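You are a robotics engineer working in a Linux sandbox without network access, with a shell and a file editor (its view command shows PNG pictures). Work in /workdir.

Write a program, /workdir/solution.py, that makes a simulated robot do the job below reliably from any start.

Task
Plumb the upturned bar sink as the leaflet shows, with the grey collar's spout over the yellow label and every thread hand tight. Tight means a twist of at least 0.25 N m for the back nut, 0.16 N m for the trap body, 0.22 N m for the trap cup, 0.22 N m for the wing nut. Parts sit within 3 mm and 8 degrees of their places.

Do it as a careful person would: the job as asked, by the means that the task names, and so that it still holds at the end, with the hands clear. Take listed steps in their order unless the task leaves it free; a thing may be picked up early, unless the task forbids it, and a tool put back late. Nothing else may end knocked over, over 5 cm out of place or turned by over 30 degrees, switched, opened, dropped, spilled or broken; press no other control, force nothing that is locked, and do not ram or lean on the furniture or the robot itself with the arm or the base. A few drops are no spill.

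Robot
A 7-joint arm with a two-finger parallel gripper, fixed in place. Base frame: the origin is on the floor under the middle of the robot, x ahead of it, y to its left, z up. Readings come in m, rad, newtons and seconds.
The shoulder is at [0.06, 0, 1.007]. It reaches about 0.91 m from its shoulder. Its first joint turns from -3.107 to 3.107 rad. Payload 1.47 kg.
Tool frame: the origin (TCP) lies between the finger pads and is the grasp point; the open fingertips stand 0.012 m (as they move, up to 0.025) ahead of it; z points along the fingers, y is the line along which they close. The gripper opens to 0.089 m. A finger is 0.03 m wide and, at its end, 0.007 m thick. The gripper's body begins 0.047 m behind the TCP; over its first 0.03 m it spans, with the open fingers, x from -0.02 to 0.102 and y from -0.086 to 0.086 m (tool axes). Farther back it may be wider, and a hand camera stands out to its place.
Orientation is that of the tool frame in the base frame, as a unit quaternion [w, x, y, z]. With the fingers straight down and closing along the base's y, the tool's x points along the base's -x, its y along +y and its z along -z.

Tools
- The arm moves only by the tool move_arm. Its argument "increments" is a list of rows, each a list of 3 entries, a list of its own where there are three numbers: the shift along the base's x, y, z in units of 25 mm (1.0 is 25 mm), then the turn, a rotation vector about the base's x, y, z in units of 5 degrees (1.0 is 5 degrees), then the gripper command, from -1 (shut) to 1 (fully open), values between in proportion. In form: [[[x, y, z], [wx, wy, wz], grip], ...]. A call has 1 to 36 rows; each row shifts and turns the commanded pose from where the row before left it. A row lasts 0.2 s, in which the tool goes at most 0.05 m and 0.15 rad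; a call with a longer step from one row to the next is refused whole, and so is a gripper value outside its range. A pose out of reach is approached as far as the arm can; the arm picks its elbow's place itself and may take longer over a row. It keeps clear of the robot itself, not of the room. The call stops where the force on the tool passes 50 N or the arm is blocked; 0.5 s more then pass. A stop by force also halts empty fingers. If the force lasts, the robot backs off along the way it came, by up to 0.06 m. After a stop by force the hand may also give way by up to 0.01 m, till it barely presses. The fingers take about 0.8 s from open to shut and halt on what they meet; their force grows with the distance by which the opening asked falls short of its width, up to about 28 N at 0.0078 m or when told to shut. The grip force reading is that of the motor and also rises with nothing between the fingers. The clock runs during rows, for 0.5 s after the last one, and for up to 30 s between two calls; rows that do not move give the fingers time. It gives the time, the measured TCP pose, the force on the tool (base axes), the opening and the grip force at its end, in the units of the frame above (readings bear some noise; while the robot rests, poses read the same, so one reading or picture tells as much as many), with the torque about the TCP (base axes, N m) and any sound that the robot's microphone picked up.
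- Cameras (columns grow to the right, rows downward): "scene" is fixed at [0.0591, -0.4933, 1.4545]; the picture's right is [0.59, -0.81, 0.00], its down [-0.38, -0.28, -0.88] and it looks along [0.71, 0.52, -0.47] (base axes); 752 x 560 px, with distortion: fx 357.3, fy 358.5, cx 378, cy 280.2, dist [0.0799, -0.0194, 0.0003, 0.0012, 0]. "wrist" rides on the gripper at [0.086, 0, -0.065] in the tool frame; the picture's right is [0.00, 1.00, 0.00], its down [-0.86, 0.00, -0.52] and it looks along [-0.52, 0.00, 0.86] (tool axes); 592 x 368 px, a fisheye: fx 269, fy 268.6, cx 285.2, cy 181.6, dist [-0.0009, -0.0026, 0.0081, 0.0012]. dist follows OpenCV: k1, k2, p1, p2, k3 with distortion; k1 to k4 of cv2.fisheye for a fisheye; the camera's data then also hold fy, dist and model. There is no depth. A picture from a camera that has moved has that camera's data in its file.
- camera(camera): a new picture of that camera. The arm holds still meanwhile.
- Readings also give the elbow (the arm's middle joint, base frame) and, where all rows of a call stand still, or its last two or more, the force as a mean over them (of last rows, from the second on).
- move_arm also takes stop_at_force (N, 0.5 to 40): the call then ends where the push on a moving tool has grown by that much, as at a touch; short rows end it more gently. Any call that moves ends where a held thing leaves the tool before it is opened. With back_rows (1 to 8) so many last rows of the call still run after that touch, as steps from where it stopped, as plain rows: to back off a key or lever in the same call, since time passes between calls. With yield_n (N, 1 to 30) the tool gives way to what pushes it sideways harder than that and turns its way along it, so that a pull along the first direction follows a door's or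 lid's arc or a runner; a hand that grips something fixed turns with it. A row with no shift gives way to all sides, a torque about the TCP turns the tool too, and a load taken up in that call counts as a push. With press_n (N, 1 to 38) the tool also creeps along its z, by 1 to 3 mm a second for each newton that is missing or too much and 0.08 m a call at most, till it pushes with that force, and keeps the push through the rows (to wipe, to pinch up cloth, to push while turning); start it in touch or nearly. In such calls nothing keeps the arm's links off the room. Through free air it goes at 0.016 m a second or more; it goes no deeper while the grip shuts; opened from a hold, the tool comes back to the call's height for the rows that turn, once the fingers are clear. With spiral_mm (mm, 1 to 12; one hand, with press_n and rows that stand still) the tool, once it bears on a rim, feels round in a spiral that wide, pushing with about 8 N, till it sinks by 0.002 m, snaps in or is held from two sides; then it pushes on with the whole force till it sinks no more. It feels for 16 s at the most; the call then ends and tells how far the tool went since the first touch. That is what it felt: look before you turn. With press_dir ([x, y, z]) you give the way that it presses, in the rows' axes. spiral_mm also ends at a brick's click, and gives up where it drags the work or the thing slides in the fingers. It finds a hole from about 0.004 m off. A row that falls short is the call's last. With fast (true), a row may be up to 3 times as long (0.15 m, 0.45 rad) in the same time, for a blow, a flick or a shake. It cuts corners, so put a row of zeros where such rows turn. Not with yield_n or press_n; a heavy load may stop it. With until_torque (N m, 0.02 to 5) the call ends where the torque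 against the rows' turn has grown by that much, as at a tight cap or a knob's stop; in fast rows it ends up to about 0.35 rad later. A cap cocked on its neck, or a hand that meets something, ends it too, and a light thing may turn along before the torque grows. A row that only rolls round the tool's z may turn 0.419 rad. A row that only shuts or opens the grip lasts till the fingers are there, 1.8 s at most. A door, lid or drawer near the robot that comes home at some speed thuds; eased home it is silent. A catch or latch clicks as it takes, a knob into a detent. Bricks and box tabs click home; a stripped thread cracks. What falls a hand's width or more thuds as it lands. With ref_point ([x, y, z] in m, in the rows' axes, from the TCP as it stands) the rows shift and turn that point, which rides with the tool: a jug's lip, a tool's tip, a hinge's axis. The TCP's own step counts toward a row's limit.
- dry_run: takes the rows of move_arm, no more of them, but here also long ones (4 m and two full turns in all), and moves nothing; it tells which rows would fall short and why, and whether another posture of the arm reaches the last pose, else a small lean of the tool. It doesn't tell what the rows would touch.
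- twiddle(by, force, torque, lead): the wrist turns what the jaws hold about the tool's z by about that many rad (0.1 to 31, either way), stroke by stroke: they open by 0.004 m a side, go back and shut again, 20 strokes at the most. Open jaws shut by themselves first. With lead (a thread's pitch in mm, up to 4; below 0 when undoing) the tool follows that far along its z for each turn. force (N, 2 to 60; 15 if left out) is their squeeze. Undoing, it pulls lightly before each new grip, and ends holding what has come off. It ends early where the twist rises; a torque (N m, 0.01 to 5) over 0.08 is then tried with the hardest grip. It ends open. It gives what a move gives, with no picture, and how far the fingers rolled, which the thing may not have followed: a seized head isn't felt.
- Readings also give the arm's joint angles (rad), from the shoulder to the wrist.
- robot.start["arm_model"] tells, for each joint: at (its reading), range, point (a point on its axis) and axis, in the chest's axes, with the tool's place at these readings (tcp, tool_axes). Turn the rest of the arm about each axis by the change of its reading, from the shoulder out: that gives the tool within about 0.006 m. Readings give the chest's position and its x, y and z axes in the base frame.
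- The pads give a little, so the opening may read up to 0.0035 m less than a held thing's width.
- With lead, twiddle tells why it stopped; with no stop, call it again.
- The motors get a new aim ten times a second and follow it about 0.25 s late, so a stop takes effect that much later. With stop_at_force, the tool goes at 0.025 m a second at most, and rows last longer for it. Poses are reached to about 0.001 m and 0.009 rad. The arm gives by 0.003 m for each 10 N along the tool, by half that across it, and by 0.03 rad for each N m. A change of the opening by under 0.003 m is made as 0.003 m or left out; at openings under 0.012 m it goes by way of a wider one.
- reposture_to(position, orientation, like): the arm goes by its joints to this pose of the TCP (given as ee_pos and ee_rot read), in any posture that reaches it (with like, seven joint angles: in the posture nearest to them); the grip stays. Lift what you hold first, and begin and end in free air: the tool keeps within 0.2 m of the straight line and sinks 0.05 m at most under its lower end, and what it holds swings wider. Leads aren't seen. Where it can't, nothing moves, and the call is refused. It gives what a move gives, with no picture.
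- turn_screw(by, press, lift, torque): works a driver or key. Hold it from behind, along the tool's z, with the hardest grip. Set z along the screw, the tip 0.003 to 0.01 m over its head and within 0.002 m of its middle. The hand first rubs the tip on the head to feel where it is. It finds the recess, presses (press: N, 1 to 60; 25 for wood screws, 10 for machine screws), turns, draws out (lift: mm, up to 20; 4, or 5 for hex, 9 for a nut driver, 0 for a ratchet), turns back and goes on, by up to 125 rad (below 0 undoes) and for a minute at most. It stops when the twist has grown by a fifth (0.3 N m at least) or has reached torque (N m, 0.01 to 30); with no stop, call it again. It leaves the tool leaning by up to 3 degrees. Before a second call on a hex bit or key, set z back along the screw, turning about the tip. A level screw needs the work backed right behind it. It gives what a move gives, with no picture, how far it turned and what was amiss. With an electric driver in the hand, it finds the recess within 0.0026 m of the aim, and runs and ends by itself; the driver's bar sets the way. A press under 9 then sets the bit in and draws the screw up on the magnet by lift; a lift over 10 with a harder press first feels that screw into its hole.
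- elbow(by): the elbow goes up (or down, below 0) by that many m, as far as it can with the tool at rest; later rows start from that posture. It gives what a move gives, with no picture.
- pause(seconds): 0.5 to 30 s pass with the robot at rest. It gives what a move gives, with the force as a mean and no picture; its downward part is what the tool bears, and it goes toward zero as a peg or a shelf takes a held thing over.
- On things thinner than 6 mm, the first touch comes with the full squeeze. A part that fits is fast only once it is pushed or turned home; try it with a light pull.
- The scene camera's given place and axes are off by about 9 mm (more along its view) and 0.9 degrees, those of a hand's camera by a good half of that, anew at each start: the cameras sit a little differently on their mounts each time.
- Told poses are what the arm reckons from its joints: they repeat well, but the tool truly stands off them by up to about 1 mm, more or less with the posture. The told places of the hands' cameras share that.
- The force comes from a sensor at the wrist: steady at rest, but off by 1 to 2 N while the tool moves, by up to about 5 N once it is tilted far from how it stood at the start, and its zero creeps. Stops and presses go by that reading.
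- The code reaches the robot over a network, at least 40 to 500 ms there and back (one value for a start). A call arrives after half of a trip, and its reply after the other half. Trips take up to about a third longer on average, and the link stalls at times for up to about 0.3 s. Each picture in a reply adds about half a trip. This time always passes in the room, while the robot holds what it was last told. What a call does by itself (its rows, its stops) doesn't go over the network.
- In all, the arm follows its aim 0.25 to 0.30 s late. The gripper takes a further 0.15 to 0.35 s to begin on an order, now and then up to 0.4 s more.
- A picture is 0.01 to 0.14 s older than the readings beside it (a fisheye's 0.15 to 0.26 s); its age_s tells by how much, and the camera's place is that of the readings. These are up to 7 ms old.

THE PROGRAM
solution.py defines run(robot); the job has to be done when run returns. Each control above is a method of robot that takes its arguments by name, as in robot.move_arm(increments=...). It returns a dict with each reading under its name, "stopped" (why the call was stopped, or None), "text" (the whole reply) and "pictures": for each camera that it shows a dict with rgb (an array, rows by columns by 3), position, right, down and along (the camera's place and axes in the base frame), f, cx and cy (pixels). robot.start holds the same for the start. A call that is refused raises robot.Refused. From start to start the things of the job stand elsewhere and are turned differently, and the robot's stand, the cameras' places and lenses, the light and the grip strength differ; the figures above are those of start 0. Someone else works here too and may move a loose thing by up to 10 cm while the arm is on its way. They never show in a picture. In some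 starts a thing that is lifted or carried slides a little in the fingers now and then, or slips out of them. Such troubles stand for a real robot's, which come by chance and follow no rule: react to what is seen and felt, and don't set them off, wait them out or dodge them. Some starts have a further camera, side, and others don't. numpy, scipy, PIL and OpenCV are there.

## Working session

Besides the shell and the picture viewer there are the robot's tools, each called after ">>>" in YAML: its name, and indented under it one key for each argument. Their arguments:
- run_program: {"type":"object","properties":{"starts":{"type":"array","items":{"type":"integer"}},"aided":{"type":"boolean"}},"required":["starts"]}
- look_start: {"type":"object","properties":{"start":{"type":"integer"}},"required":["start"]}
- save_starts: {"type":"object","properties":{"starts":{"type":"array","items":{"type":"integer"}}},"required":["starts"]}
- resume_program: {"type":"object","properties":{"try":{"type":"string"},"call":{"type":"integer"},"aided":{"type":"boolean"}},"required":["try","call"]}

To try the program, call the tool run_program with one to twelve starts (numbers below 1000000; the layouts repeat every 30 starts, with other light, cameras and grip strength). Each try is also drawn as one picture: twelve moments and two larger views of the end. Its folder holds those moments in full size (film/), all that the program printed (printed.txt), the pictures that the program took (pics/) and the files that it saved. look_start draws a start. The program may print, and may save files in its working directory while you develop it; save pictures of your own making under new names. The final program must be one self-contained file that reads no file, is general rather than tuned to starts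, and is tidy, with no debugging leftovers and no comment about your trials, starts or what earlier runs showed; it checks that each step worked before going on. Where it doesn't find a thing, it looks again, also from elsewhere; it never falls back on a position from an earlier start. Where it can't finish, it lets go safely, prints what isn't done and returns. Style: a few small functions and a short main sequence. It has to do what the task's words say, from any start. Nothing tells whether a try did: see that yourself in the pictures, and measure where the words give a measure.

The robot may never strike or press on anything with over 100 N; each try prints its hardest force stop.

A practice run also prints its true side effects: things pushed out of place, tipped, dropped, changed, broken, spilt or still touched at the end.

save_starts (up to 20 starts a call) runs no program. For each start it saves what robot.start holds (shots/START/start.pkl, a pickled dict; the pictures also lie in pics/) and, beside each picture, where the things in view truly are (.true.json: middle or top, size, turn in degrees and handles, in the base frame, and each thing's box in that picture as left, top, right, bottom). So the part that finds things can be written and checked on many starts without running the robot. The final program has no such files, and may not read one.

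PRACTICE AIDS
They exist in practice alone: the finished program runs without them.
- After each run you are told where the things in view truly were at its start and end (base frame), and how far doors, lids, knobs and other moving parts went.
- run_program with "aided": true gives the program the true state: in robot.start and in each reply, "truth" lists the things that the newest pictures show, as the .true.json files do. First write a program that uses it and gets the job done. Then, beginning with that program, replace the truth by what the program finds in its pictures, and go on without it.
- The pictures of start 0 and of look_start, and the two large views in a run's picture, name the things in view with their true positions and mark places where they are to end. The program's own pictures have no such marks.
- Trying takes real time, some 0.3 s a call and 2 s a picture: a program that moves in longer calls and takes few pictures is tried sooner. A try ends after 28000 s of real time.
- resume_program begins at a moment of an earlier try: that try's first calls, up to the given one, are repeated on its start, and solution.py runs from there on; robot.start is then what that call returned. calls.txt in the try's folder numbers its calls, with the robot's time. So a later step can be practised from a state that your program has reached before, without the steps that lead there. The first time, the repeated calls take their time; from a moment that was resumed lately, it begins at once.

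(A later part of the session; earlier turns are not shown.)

>>> run_program:
  starts: [1]
  aided: true

```text
start 1: the program ran to its end; ended at 16 s after 18 calls; force stops 0; side effects: none; picture: runs/004_start1/film.png
truly, at the start (base frame, m): bar sink middle [0.474, 0.238, 0.818], turned -89.0 degrees; black gasket middle [0.402, 0.537, 0.758], turned -91.0 degrees; overflow collar middle [0.52, 0.653, 0.749], turned -38.0 degrees; black gasket middle [0.4, 0.461, 0.758], turned -91.0 degrees; dip tube middle [0.329, 0.042, 0.777], turned -28.0 degrees; red seal middle [0.478, 0.535, 0.758], turned -91.0 degrees; blue washer middle [0.476, 0.459, 0.758], turned -91.0 degrees; clamp disc middle [0.608, -0.094, 0.744], turned -147.0 degrees; back nut middle [0.41, 0.627, 0.746], turned -99.0 degrees; trap body middle [0.653, 0.155, 0.765], turned -93.0 degrees; trap cup middle [0.782, 0.008, 0.768], turned 150.0 degrees; wing nut middle [0.479, -0.048, 0.75], turned 82.0 degrees
truly, at the end (base frame, m): bar sink middle [0.474, 0.238, 0.818], turned -89.0 degrees; black gasket middle [0.402, 0.537, 0.758], turned -91.0 degrees; overflow collar middle [0.52, 0.653, 0.749], turned -38.0 degrees; black gasket middle [0.4, 0.461, 0.758], turned -91.0 degrees; dip tube middle [0.329, 0.042, 0.777], turned -28.0 degrees; red seal middle [0.478, 0.535, 0.758], turned -91.0 degrees; blue washer middle [0.476, 0.459, 0.758], turned -91.0 degrees; back nut middle [0.41, 0.627, 0.746], turned -99.0 degrees; trap body middle [0.653, 0.155, 0.765], turned -93.0 degrees; trap cup middle [0.782, 0.008, 0.768], turned 150.0 degrees; waste leaflet middle [0.858, 0.294, 0.873], turned -95.0 degrees
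004], 'yaw': -91.0, 'tilt': 0, 'foot_top_z': [0.756, 0.76]}, {'name': 'blue washer', 'centre': [0.476, 0.459, 0.758], 'size': [0.042, 0.042, 0.004], 'yaw': -91.0, 'tilt': 0, 'foot_top_z': [0.756, 0.76]}, {'name': 'clamp disc', 'centre': [0.608, -0.094, 0.744], 'size': [0.044, 0.044, 0.009], 'yaw': -147.0, 'tilt': 0, 'foot_top_z': [0.74, 0.749]}, {'name': 'back nut', 'centre': [0.41, 0.627, 0.746], 'size': [0.056, 0.056, 0.012], 'yaw': -99.0, 'tilt': 0, 'foot_top_z': [0.74, 0.752]}, {'name': 'trap body', 'centre': [0.653, 0.155, 0.765], 'size': [0.057, 0.089, 0.074], 'yaw': -93.0, 'tilt': 90, 'foot_top_z': [0.728, 0.802]}, {'name': 'trap cup', 'centre': [0.782, 0.008, 0.768], 'size': [0.058, 0.058, 0.057], 'yaw': 150.0, 'tilt': 0, 'foot_top_z': [0.74, 0.797]}, {'name': 'wing nut', 'centre': [0.479, -0.048, 0.75], 'size': [0.04, 0.018, 0.02], 'yaw': 82.0, 'tilt': 0, 'foot_top_z': [0.74, 0.76]}]
[-0.81300679  0.10412895  0.57286746]
go [0.7   0.323 1.01 ] -> [0.6491, 0.2585, 1.0247] None [-1.869, -1.48, 1.059, 1.435, 1.569, 1.74, 3.06] []
taken
time: 3.8
ee_pos: [0.6491, 0.2585, 1.0247]
ee_rot: [0.173, 0.051, 0.983, -0.011]
wrist_force: [0.7, 1.0, 0.4]
torque: [-0.14, 0.13, -0.06]
opening: 0.0888
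grip_force: 0.0
joint angles: [-1.869, -1.48, 1.059, 1.435, 1.569, 1.74, 3.06]
elbow: [0.189, 0.2629, 1.059]
out of reach, approached as far as the arm can: row 11 (row 11: joint 7 at its end (1 is at the shoulder); short by 0.004 m and 0.0 rad)
joints allow a turn about the tool's z of: [0.0, -6.109]
chest position: [-0.0001, -0.0002, 1.007]
chest axes: [[1.0, 0.0, 0.0], [0.0, 1.0, 0.0], [0.0, 0.0, 1.0]]
go [0.858 0.444 0.985] -> [0.6496, 0.2592, 1.0237] None [-1.871, -1.48, 1.061, 1.433, 1.571, 1.738, 3.061] []
go [0.847 0.355 0.985] -> [0.6504, 0.2597, 1.0229] None [-1.864, -1.463, 1.084, 1.428, 1.55, 1.717, 3.065] []
go [0.834 0.255 0.985] -> [0.6535, 0.261, 1.0222] None [-1.871, -1.461, 1.089, 1.417, 1.553, 1.714, 3.06] []
go [0.822 0.166 0.985] -> [0.7132, 0.2268, 1.0086] None [-2.033, -1.405, 1.203, 1.258, 1.548, 1.597, 3.06] []
go [0.807 0.451 0.911] -> [0.7131, 0.2285, 1.0072] None [-2.028, -1.408, 1.203, 1.262, 1.55, 1.593, 3.061] []
go [0.795 0.361 0.911] -> [0.7135, 0.2297, 1.0063] None [-2.042, -1.44, 1.162, 1.258, 1.593, 1.623, 3.065] []
go [0.783 0.262 0.911] -> [0.7145, 0.2308, 1.0046] None [-2.03, -1.412, 1.208, 1.258, 1.555, 1.59, 3.056] []
go [0.771 0.173 0.911] -> [0.7719, 0.1733, 0.9107] None [-2.15, -1.531, 1.344, 1.251, 1.655, 1.384, 3.009] []
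```

```bash
cd /workdir; ls runs/004_start1 runs/004_start1/pics | head -40; cat runs/004_start1/calls.txt | cut -c1-200 | head; cat > dev/base.py <<'E'
import numpy as np
from scipy.spatial.transform import Rotation as Rot
def quat(R):
    x,y,z,w=Rot.from_matrix(R).as_quat(); return [w,x,y,z]
def mat(q): return Rot.from_quat([q[1],q[2],q[3],q[0]]).as_matrix()
def down(yaw):
    c,s=np.cos(yaw),np.sin(yaw); return np.array([[c,s,0],[s,-c,0],[0,0,-1.]])
def campose(c,look,dn):
    look=np.array(look,float); look/=np.linalg.norm(look)
    dn=np.array(dn,float); dn-=look*(dn@look); dn/=np.linalg.norm(dn)
    C=np.array([np.cross(dn,look),dn,look]).T
    T=np.array([[0,1,0],[-0.8551,0,-0.5184],[-0.5184,0,0.8551]]).T
    R=Rot.from_matrix(C@T.T).as_matrix()
    return np.array(c)-R@[0.086,0,-0.065],R
class A:
    def __init__(s,robot): s.r=robot; s.s=robot.start; s.g=1
    def go(s,p,R,g=None,**kw):
        if g is not None: s.g=g
        p0=np.array(s.s['ee_pos']); R0=mat(s.s['ee_rot'])
        d=np.array(p)-p0; w=Rot.from_matrix(R@R0.T).as_rotvec()
        n=int(max(1,np.ceil(np.linalg.norm(d)/0.04),np.ceil(np.linalg.norm(w)/0.13)))
        rows=[[(d/n/0.025).tolist(),(np.degrees(w)/n/5).tolist(),s.g]]*n
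        s.s=s.r.move_arm(increments=rows,**kw)
        print('go',np.round(p,4),'->',s.s['ee_pos'],s.s['stopped'],s.s['joint angles'],s.s['wrist_force'],s.s['opening'])
        return s.s
    def rep(s,p,R,like=None):
        kw={} if like is None else dict(like=list(like))
        s.s=s.r.reposture_to(position=list(map(float,p)),orientation=quat(R),**kw)
        print('rep',np.round(p,3),'->',s.s['ee_pos'],s.s['stopped'],s.s['joint angles'])
    def cam(s,c,look,dn):
        s.go(*campose(c,look,dn))
        return s.r.camera(camera='wrist')
E
cp dev/base.py solution.py; cat >> solution.py <<'E'
def run(robot):
    a=A(robot)
    b0=np.array([0.729,0.113,0.74]); b1=np.array([0.781,0.519,0.74])
    u=(b1-b0)/np.linalg.norm(b1-b0); h=np.array([u[1],-u[0],0]); v=h*np.sin(0.61)+np.array([0,0,np.cos(0.61)]); n=np.cross(v,u)
    c=(b0+b1)/2+v*0.15
    a.rep([0.45,0.2,1.1],down(0),[0.4,-0.3,0,1.8,0,1.5,0.4])
    print(a.s['text'])
    r=a.cam(c+n*0.30+v*0.03,-n,-v)
    for dv,dus in ((0.07,(0.15,0.07,0,-0.07,-0.15)),(0.01,(-0.15,-0.07,0,0.07,0.15))):
        for du in dus:
            a.cam(c+n*0.16+u*du+v*dv,-n,-v)
    for du in (0.14,0.0,-0.14):
        a.cam(c+n*0.16+u*du-v*0.01,-n-0.4*v,-v)
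E
```

```text
runs/004_start1:
calls.txt
film
film.png
pics
printed.txt
solution.py

runs/004_start1/pics:
000_scene.json
000_scene.png
000_wrist.json
000_wrist.png
002_wrist.json
002_wrist.png
005_wrist.json
005_wrist.png
007_wrist.json
007_wrist.png
009_wrist.json
009_wrist.png
011_wrist.json
011_wrist.png
014_wrist.json
014_wrist.png
016_wrist.json
016_wrist.png
018_wrist.json
018_wrist.png
020_wrist.json
020_wrist.png
1 3.8 s move_arm
2 4.0 s camera
3 5.8 s move_arm
4 6.0 s camera
5 7.1 s move_arm
6 7.3 s camera
7 8.4 s move_arm
8 8.6 s camera
9 9.8 s move_arm
10 10.0 s camera
```

>>> run_program:
  starts: [1]
  aided: true

```text
start 1: the program ran to its end; ended at 33 s after 29 calls; force stops 0; side effects: none; picture: runs/005_start1/film.png
truly, at the start (base frame, m): bar sink middle [0.474, 0.238, 0.818], turned -89.0 degrees; black gasket middle [0.402, 0.537, 0.758], turned -91.0 degrees; overflow collar middle [0.52, 0.653, 0.749], turned -38.0 degrees; black gasket middle [0.4, 0.461, 0.758], turned -91.0 degrees; dip tube middle [0.329, 0.042, 0.777], turned -28.0 degrees; red seal middle [0.478, 0.535, 0.758], turned -91.0 degrees; blue washer middle [0.476, 0.459, 0.758], turned -91.0 degrees; clamp disc middle [0.608, -0.094, 0.744], turned -147.0 degrees; back nut middle [0.41, 0.627, 0.746], turned -99.0 degrees; trap body middle [0.653, 0.155, 0.765], turned -93.0 degrees; trap cup middle [0.782, 0.008, 0.768], turned 150.0 degrees; wing nut middle [0.479, -0.048, 0.75], turned 82.0 degrees
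truly, at the end (base frame, m): bar sink middle [0.468, 0.244, 0.818], turned -88.0 degrees; black gasket middle [0.402, 0.537, 0.758], turned -91.0 degrees; overflow collar middle [0.52, 0.653, 0.749], turned -38.0 degrees; black gasket middle [0.4, 0.461, 0.758], turned -91.0 degrees; dip tube middle [0.329, 0.042, 0.777], turned -28.0 degrees; red seal middle [0.478, 0.535, 0.758], turned -91.0 degrees; blue washer middle [0.476, 0.459, 0.758], turned -91.0 degrees; clamp disc middle [0.608, -0.094, 0.744], turned -147.0 degrees; back nut middle [0.41, 0.627, 0.746], turned -99.0 degrees; trap body middle [0.653, 0.155, 0.765], turned -93.0 degrees; trap cup middle [0.782, 0.008, 0.768], turned 150.0 degrees; wing nut middle [0.479, -0.048, 0.75], turned 82.0 degrees; waste leaflet middle [0.858, 0.294, 0.873], turned -95.0 degrees; seal rest middle [0.439, 0.498, 0.748], turned -91.0 degrees
rep [0.45 0.2  1.1 ] -> [0.4499, 0.2002, 1.0997] None [0.279, -0.136, 0.178, 1.806, 0.026, 1.468, 0.45]
time: 3.5
ee_pos: [0.4499, 0.2002, 1.0997]
ee_rot: [-0.001, 1.0, 0.001, 0.0]
wrist_force: [0.1, 0.4, -0.2]
torque: [-0.06, 0.01, 0.0]
opening: 0.0888
grip_force: 0.0
joint angles: [0.279, -0.136, 0.178, 1.806, 0.026, 1.468, 0.45]
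elbow: [0.069, 0.0119, 1.304]
chest position: [-0.0001, -0.0002, 1.007]
chest axes: [[1.0, 0.0, 0.0], [0.0, 1.0, 0.0], [0.0, 0.0, 1.0]]
go [0.6722 0.3266 0.9694] -> [0.6723, 0.3269, 0.9698] None [0.476, 0.517, 0.271, 1.88, -2.166, 1.124, 2.449] [1.1, 3.4, 0.5] 0.0888
go [0.8278 0.4579 0.9219] -> [0.8153, 0.4462, 0.924] None [0.609, 1.438, 0.34, 0.461, -2.08, 0.906, 1.904] [1.2, 2.6, -0.1] 0.0888
go [0.8176 0.3786 0.9219] -> [0.8172, 0.3797, 0.9229] None [0.497, 1.101, 0.215, 1.028, -2.166, 0.922, 2.208] [1.5, 2.5, 0.2] 0.0888
go [0.8087 0.3091 0.9219] -> [0.8085, 0.309, 0.9217] None [0.403, 0.909, 0.185, 1.344, -2.281, 0.911, 2.395] [1.8, 2.2, 0.3] 0.0888
go [0.7998 0.2397 0.9219] -> [0.8012, 0.2389, 0.9219] None [0.33, 0.782, 0.14, 1.55, -2.389, 0.895, 2.539] [1.7, 2.7, 0.0] 0.0888
go [0.7897 0.1603 0.9219] -> [0.789, 0.1606, 0.9222] None [0.237, 0.663, 0.099, 1.735, -2.543, 0.876, 2.695] [1.6, 2.2, 0.2] 0.0888
go [0.7556 0.1647 0.8728] -> [0.7557, 0.1638, 0.8728] None [0.264, 0.691, 0.106, 1.862, -2.58, 1.025, 2.775] [1.5, 2.5, 0.1] 0.0888
go [0.7657 0.2441 0.8728] -> [0.766, 0.2448, 0.8722] None [0.346, 0.801, 0.169, 1.679, -2.433, 1.033, 2.628] [1.3, 2.6, -0.1] 0.0888
go [0.7746 0.3135 0.8728] -> [0.7743, 0.3135, 0.8729] None [0.419, 0.925, 0.216, 1.471, -2.32, 1.044, 2.475] [1.9, 2.7, 0.1] 0.0888
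go [0.7835 0.3829 0.8728] -> [0.7839, 0.3822, 0.8731] None [0.501, 1.094, 0.257, 1.187, -2.243, 1.044, 2.328] [1.6, 2.5, 0.4] 0.0888
go [0.7937 0.4623 0.8728] -> [0.7936, 0.4621, 0.8729] None [0.644, 1.491, 0.346, 0.492, -2.135, 0.965, 1.991] [1.7, 2.7, -0.8] 0.0888
go [0.7437 0.4586 0.8408] -> [0.7433, 0.4588, 0.8402] None [0.51, 1.192, 0.475, 0.979, -1.861, 0.949, 1.888] [1.3, 2.1, 0.1] 0.0888
go [0.7259 0.3197 0.8408] -> [0.7264, 0.3202, 0.841] None [0.257, 0.827, 0.415, 1.585, -2.033, 0.841, 2.199] [1.3, 2.5, 0.4] 0.0888
go [0.7081 0.1809 0.8408] -> [0.7074, 0.1809, 0.841] None [0.051, 0.6, 0.344, 1.915, -2.299, 0.698, 2.454] [1.5, 2.4, 0.4] 0.0888
```

```bash
cd /workdir/dev; ls ../runs/005_start1/pics/*.png; cat > leaf.py <<'E'
from cam import *
import glob
fs=sorted(glob.glob('../runs/005_start1/pics/*wrist.png'))[1:]
ims=[Image.open(f) for f in fs]
W=Image.new('RGB',(592*3,368*5))
for i,m in enumerate(ims): W.paste(m,(592*(i%3),368*(i//3)))
W.save('/tmp/a.png')
E
python3 leaf.py
```

```text
../runs/005_start1/pics/000_scene.png
../runs/005_start1/pics/000_wrist.png
../runs/005_start1/pics/004_wrist.png
../runs/005_start1/pics/006_wrist.png
../runs/005_start1/pics/009_wrist.png
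../runs/005_start1/pics/011_wrist.png
../runs/005_start1/pics/013_wrist.png
../runs/005_start1/pics/016_wrist.png
../runs/005_start1/pics/018_wrist.png
../runs/005_start1/pics/020_wrist.png
../runs/005_start1/pics/023_wrist.png
../runs/005_start1/pics/025_wrist.png
../runs/005_start1/pics/027_wrist.png
../runs/005_start1/pics/029_wrist.png
../runs/005_start1/pics/032_wrist.png
../runs/005_start1/pics/034_wrist.png
```

View /tmp/a.png

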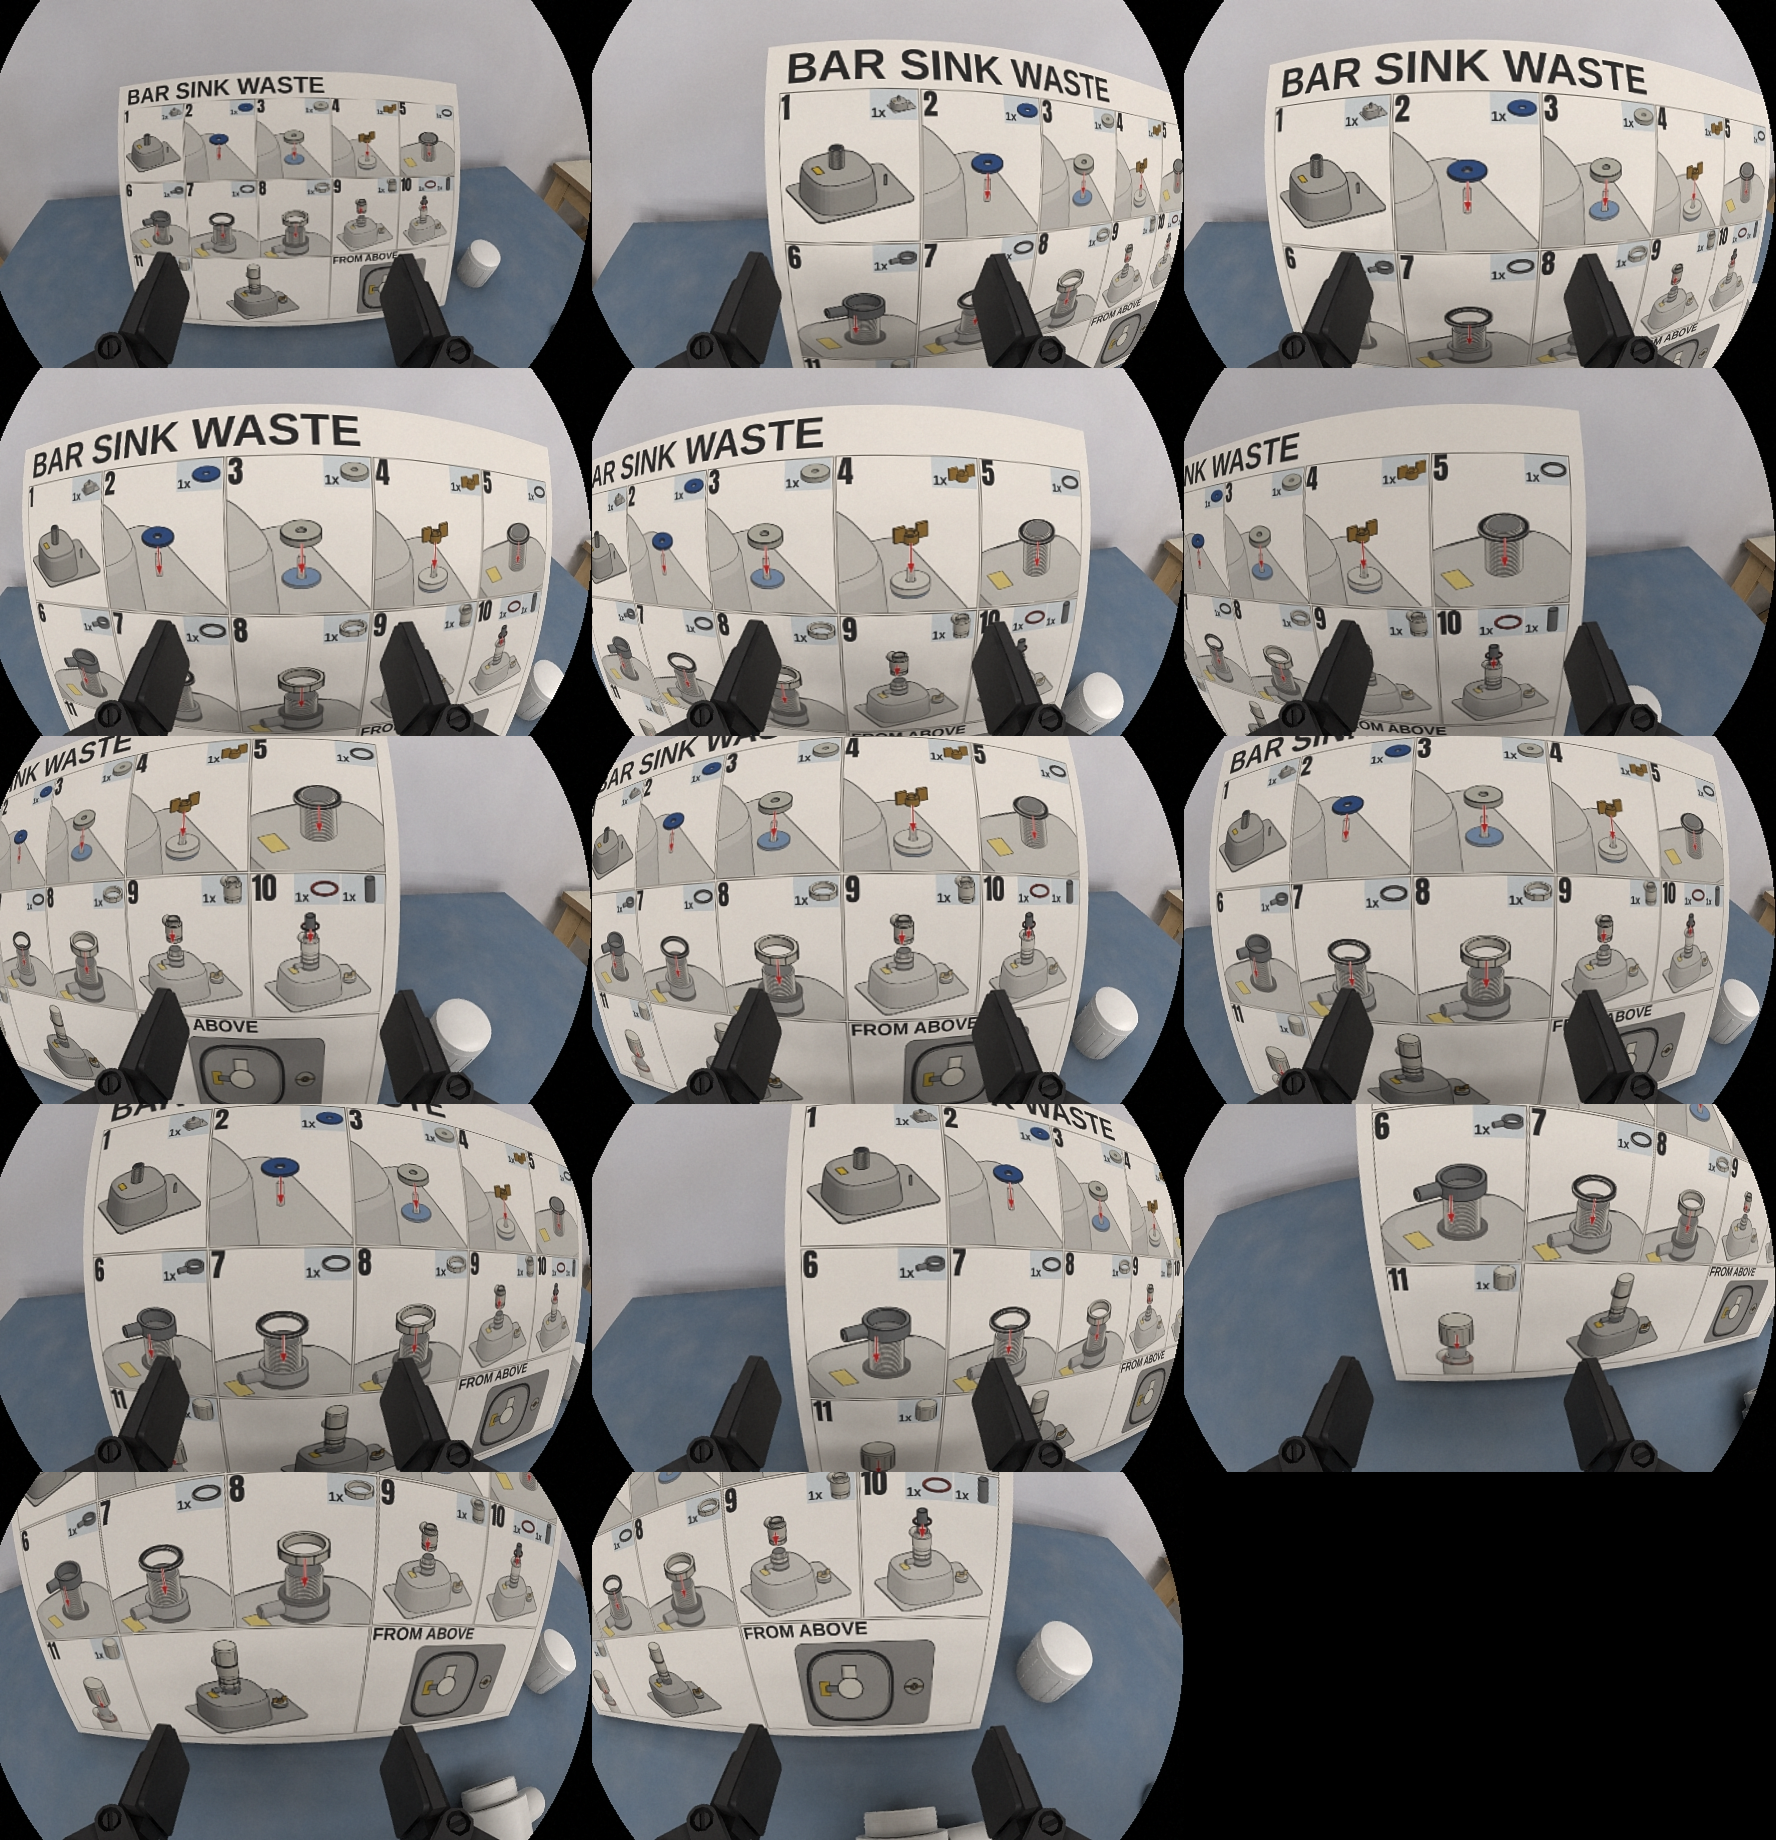

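```bash
cd /workdir/dev; python3 -c "
from cam import *
d='../runs/005_start1/pics/'
a=Image.open(d+'018_wrist.png').crop((130,135,390,280)).resize((1560,870),Image.BICUBIC)
b=Image.open(d+'032_wrist.png').crop((170,150,320,270)).resize((750,600),Image.BICUBIC)
c=Image.open(d+'029_wrist.png').crop((200,150,350,270)).resize((750,600),Image.BICUBIC)
W=Image.new('RGB',(1560,1470)); W.paste(a,(0,0)); W.paste(b,(0,870)); W.paste(c,(780,870)); W.save('/tmp/a.png')
"
```

```text
(no output)
```

View /tmp/a.png

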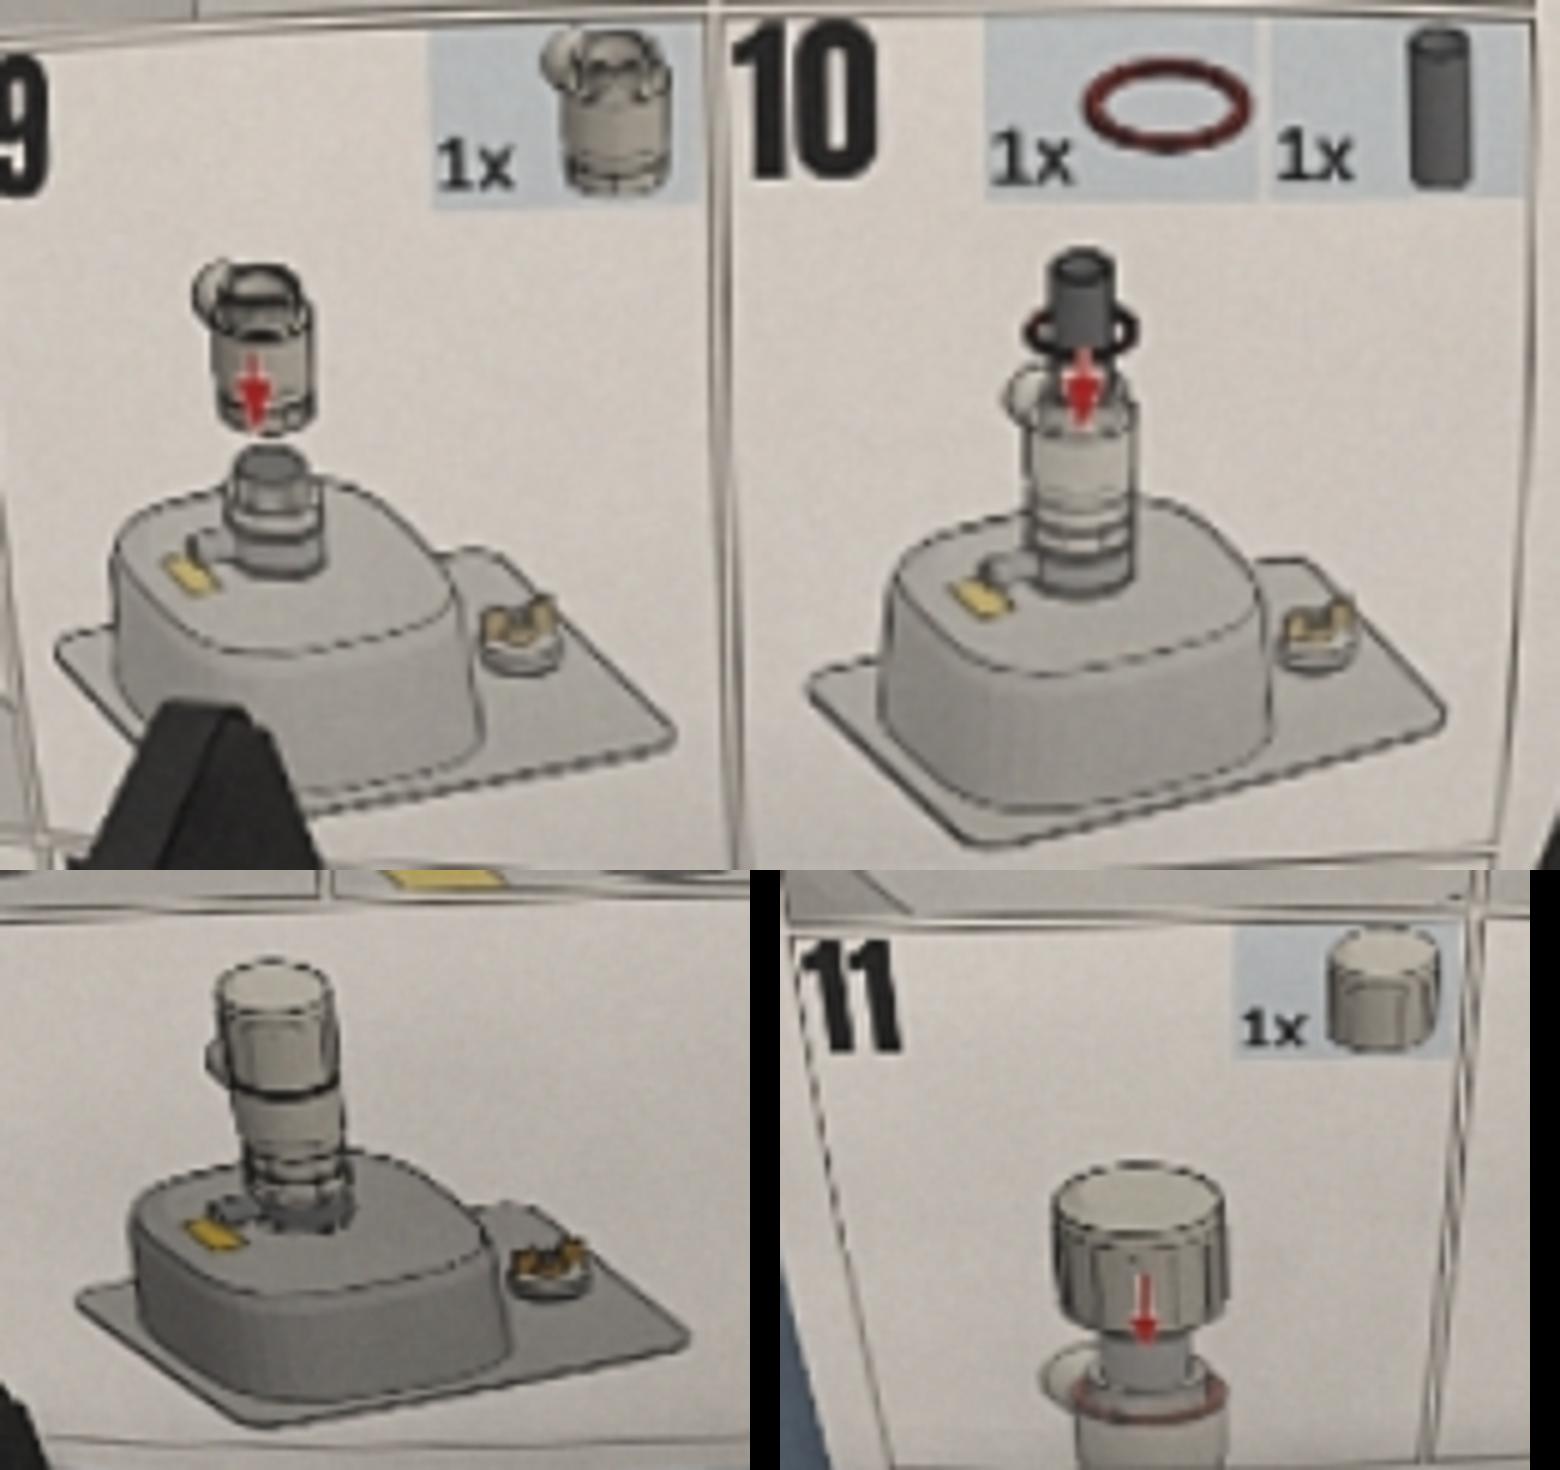

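View /workdir/runs/005_start1/film.png

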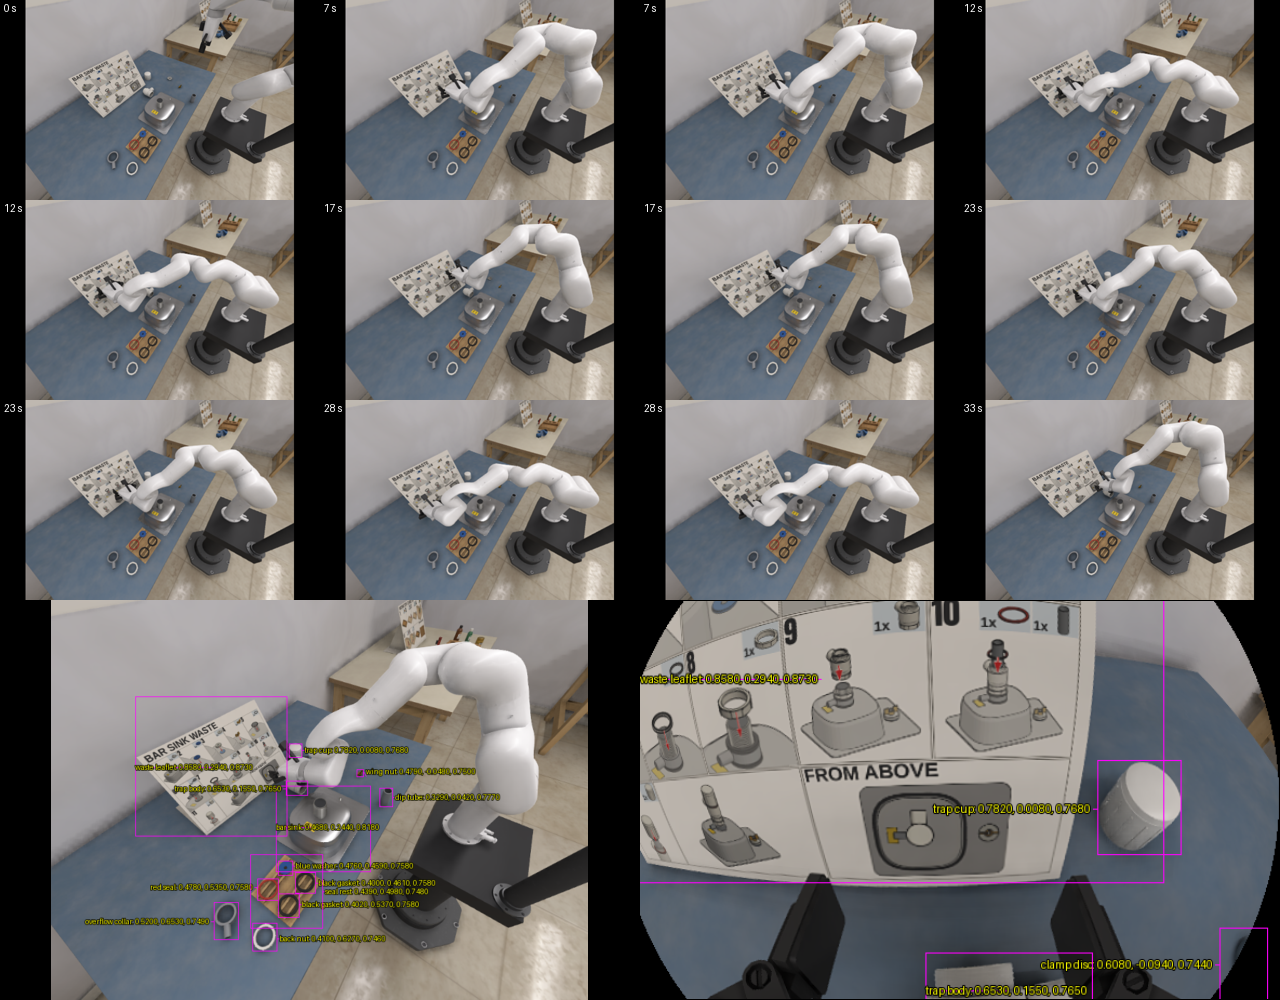

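```bash
cd /workdir; cp dev/base.py solution.py; cat >> solution.py <<'E'
def run(robot):
    a=A(robot)
    T={t['name']:np.array(t['centre']) for t in robot.start['truth']}
    a.rep([0.45,0.2,1.1],down(0),[0.4,-0.3,0,1.8,0,1.5,0.4])
    def views(c,yaws,h,off=0.02):
        for y in yaws:
            R=down(y); 
            a.go([*a.s['ee_pos'][:2],max(a.s['ee_pos'][2],0.95)],mat(a.s['ee_rot']))
            p=np.array([c[0],c[1],h])-R[:,0]*off
            a.go([p[0],p[1],max(h,0.95)],R); a.go(p,R); robot.camera(camera='wrist')
    views(T['trap body'],[0.2,-1.3,1.7],0.83)
    views(T['trap body'],[0.2],0.86,0.07)
    views(T['trap cup'],[0],0.83)
    views(T['clamp disc'],[0],0.78)
    views(T['wing nut'],[0,1.4],0.785)
    views(T['dip tube'],[0],0.84)
    views([0.476,0.12],[0.0],0.80)
    views([0.474,0.275],[0.5,1.6],0.93)
    views([0.474,0.275],[1.6],0.95,0.08)
    views(T['blue washer'],[0.7],0.79)
    views(T['red seal'],[0.7],0.79)
    views([0.402,0.537],[0.7],0.79)
    views(T['back nut'],[1.0],0.78)
    views(T['overflow collar'],[1.0,-0.3],0.79)
    a.go([0.5,0.6,1.0],down(0.5))
    a.go([0.5,-0.2,1.0],down(-0.3))
    for g in (1,0.6,0.3,0,-0.3,-0.6,-1):
        a.go([0.5,-0.2,0.775],down(-0.3),g)
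        a.go([0.5,-0.2,0.775],down(-0.3),g)
        robot.camera(camera='wrist')
        a.s=robot.move_arm(increments=[[[0,0,-0.04],[0,0,0],g]]*30,stop_at_force=3)
        print('touch',g,a.s['opening'],a.s['ee_pos'],a.s['wrist_force'],a.s['stopped'])
    print(a.s['text'])
E
```

```text
(no output)
```

>>> run_program:
  starts: [1]
  aided: true

```text
start 1: the program ran to its end; ended at 165 s after 107 calls; force stops 0; side effects: none; picture: runs/006_start1/film.png
truly, at the start (base frame, m): bar sink middle [0.474, 0.238, 0.818], turned -89.0 degrees; black gasket middle [0.402, 0.537, 0.758], turned -91.0 degrees; overflow collar middle [0.52, 0.653, 0.749], turned -38.0 degrees; black gasket middle [0.4, 0.461, 0.758], turned -91.0 degrees; dip tube middle [0.329, 0.042, 0.777], turned -28.0 degrees; red seal middle [0.478, 0.535, 0.758], turned -91.0 degrees; blue washer middle [0.476, 0.459, 0.758], turned -91.0 degrees; clamp disc middle [0.608, -0.094, 0.744], turned -147.0 degrees; back nut middle [0.41, 0.627, 0.746], turned -99.0 degrees; trap body middle [0.653, 0.155, 0.765], turned -93.0 degrees; trap cup middle [0.782, 0.008, 0.768], turned 150.0 degrees; wing nut middle [0.479, -0.048, 0.75], turned 82.0 degrees
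truly, at the end (base frame, m): bar sink middle [0.474, 0.238, 0.818], turned -89.0 degrees; black gasket middle [0.402, 0.537, 0.758], turned -91.0 degrees; overflow collar middle [0.52, 0.653, 0.749], turned -38.0 degrees; black gasket middle [0.4, 0.461, 0.758], turned -91.0 degrees; dip tube middle [0.329, 0.042, 0.777], turned -28.0 degrees; red seal middle [0.478, 0.535, 0.758], turned -91.0 degrees; blue washer middle [0.476, 0.459, 0.758], turned -91.0 degrees; clamp disc middle [0.608, -0.094, 0.744], turned -147.0 degrees; back nut middle [0.41, 0.627, 0.746], turned -99.0 degrees; trap body middle [0.653, 0.155, 0.765], turned -93.0 degrees; trap cup middle [0.782, 0.008, 0.768], turned 150.0 degrees; wing nut middle [0.479, -0.048, 0.75], turned 82.0 degrees
far along as the tool got
go [ 0.5   -0.2    0.775] -> [0.4994, -0.2, 0.7744] None [-0.04, 0.389, -0.384, 2.185, 0.248, 0.607, -0.302] [0.3, 0.1, -0.3] 0.044
go [ 0.5   -0.2    0.775] -> [0.4997, -0.1999, 0.7754] None [-0.04, 0.387, -0.386, 2.185, 0.246, 0.611, -0.3] [0.2, 0.2, -0.3] 0.044
touch 0 0.044 [0.5004, -0.2004, 0.7639] [0.3, 0.6, 0.3] stopped in row 14: the force on the tool changed by as much as was asked; the commanded pose now lies on the row's line, as far along as the tool got
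go [ 0.5   -0.2    0.775] -> [0.4998, -0.2001, 0.7749] None [-0.049, 0.386, -0.377, 2.189, 0.257, 0.604, -0.311] [0.0, -0.1, -0.4] 0.0308
go [ 0.5   -0.2    0.775] -> [0.4999, -0.2001, 0.775] None [-0.044, 0.387, -0.38, 2.185, 0.244, 0.609, -0.307] [0.1, 0.0, 0.4] 0.0308
touch -0.3 0.0312 [0.5001, -0.2001, 0.7649] [0.0, 0.2, 0.4] stopped in row 12: the force on the tool changed by as much as was asked; the commanded pose now lies on the row's line, as far along as the tool got
go [ 0.5   -0.2    0.775] -> [0.4997, -0.2, 0.7747] None [-0.044, 0.387, -0.38, 2.185, 0.244, 0.611, -0.3] [0.1, -0.2, 0.2] 0.018
go [ 0.5   -0.2    0.775] -> [0.5004, -0.1995, 0.7748] None [-0.049, 0.387, -0.375, 2.187, 0.255, 0.606, -0.309] [-0.1, 0.1, 0.4] 0.018
touch -0.6 0.018 [0.501, -0.1996, 0.7653] [0.1, 0.3, 0.5] stopped in row 12: the force on the tool changed by as much as was asked; the commanded pose now lies on the row's line, as far along as the tool got
go [ 0.5   -0.2    0.775] -> [0.4995, -0.1998, 0.775] None [-0.04, 0.384, -0.382, 2.192, 0.239, 0.6, -0.293] [0.1, 0.4, 0.1] 0.0
go [ 0.5   -0.2    0.775] -> [0.4994, -0.2, 0.7749] None [-0.051, 0.384, -0.375, 2.189, 0.253, 0.606, -0.311] [0.1, 0.2, 0.0] 0.0
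touch -1 0.0 [0.4998, -0.2002, 0.7644] [0.4, 0.2, 0.1] stopped in row 13: the force on the tool changed by as much as was asked; the commanded pose now lies on the row's line, as far along as the tool got
time: 165.3
ee_pos: [0.4998, -0.2002, 0.7644]
ee_rot: [-0.002, 0.989, -0.15, 0.001]
wrist_force: [0.4, 0.2, 0.1]
torque: [-0.03, 0.03, 0.0]
opening: 0.0
grip_force: 22.7
joint angles: [-0.061, 0.412, -0.363, 2.189, 0.271, 0.583, -0.323]
elbow: [0.221, -0.0281, 1.2562]
joints allow a turn about the tool's z of: [3.84, -3.665]
chest position: [-0.0001, -0.0002, 1.007]
chest axes: [[1.0, 0.0, 0.0], [0.0, 1.0, 0.0], [0.0, 0.0, 1.0]]
stopped in row 13: the force on the tool changed by as much as was asked; the commanded pose now lies on the row's line, as far along as the tool got
```

```bash
cd /workdir/dev; grep touch ../runs/006_start1/printed.txt | cut -c1-80; cat > sheet.py <<'E'
import sys,glob
from PIL import Image, ImageDraw
def sheet(fs,out,cols=3,scale=1,crop=None):
    ims=[]
    for f in fs:
        m=Image.open(f).convert('RGB')
        if crop: m=m.crop(crop)
        m=m.resize((int(m.width*scale),int(m.height*scale)),Image.BICUBIC)
        ImageDraw.Draw(m).text((3,3),f.split('/')[-1] if 'pics' in f else f[-40:],fill=(255,255,0)); ims.append(m)
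    w=max(m.width for m in ims);h=max(m.height for m in ims)
    W=Image.new('RGB',(w*cols,h*((len(ims)+cols-1)//cols)))
    for i,m in enumerate(ims): W.paste(m,(w*(i%cols),h*(i//cols)))
    W.save(out)
if __name__=='__main__':
    fs=sorted(glob.glob(sys.argv[1]))
    a,b=int(sys.argv[2]),int(sys.argv[3])
    sheet(fs[a:b],'/tmp/a.png',int(sys.argv[4]) if len(sys.argv)>4 else 3,float(sys.argv[5]) if len(sys.argv)>5 else 1,eval(sys.argv[6]) if len(sys.argv)>6 else None)
E
python3 sheet.py '../runs/006_start1/pics/*wrist.png' 1 13; cp /tmp/a.png /tmp/b.png;  python3 sheet.py '../runs/006_start1/pics/*wrist.png' 13 25
```

```text
touch 1 0.0888 [0.5006, -0.2, 0.7522] [0.3, 0.1, 0.2] stopped in row 25: the for
touch 0.6 0.0708 [0.5, -0.2003, 0.7584] [0.1, -0.1, 0.7] stopped in row 19: the 
touch 0.3 0.058 [0.5003, -0.2002, 0.7618] [0.1, 0.2, 0.4] stopped in row 16: the
touch 0 0.044 [0.5004, -0.2004, 0.7639] [0.3, 0.6, 0.3] stopped in row 14: the f
touch -0.3 0.0312 [0.5001, -0.2001, 0.7649] [0.0, 0.2, 0.4] stopped in row 12: t
touch -0.6 0.018 [0.501, -0.1996, 0.7653] [0.1, 0.3, 0.5] stopped in row 12: the
touch -1 0.0 [0.4998, -0.2002, 0.7644] [0.4, 0.2, 0.1] stopped in row 13: the fo
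```

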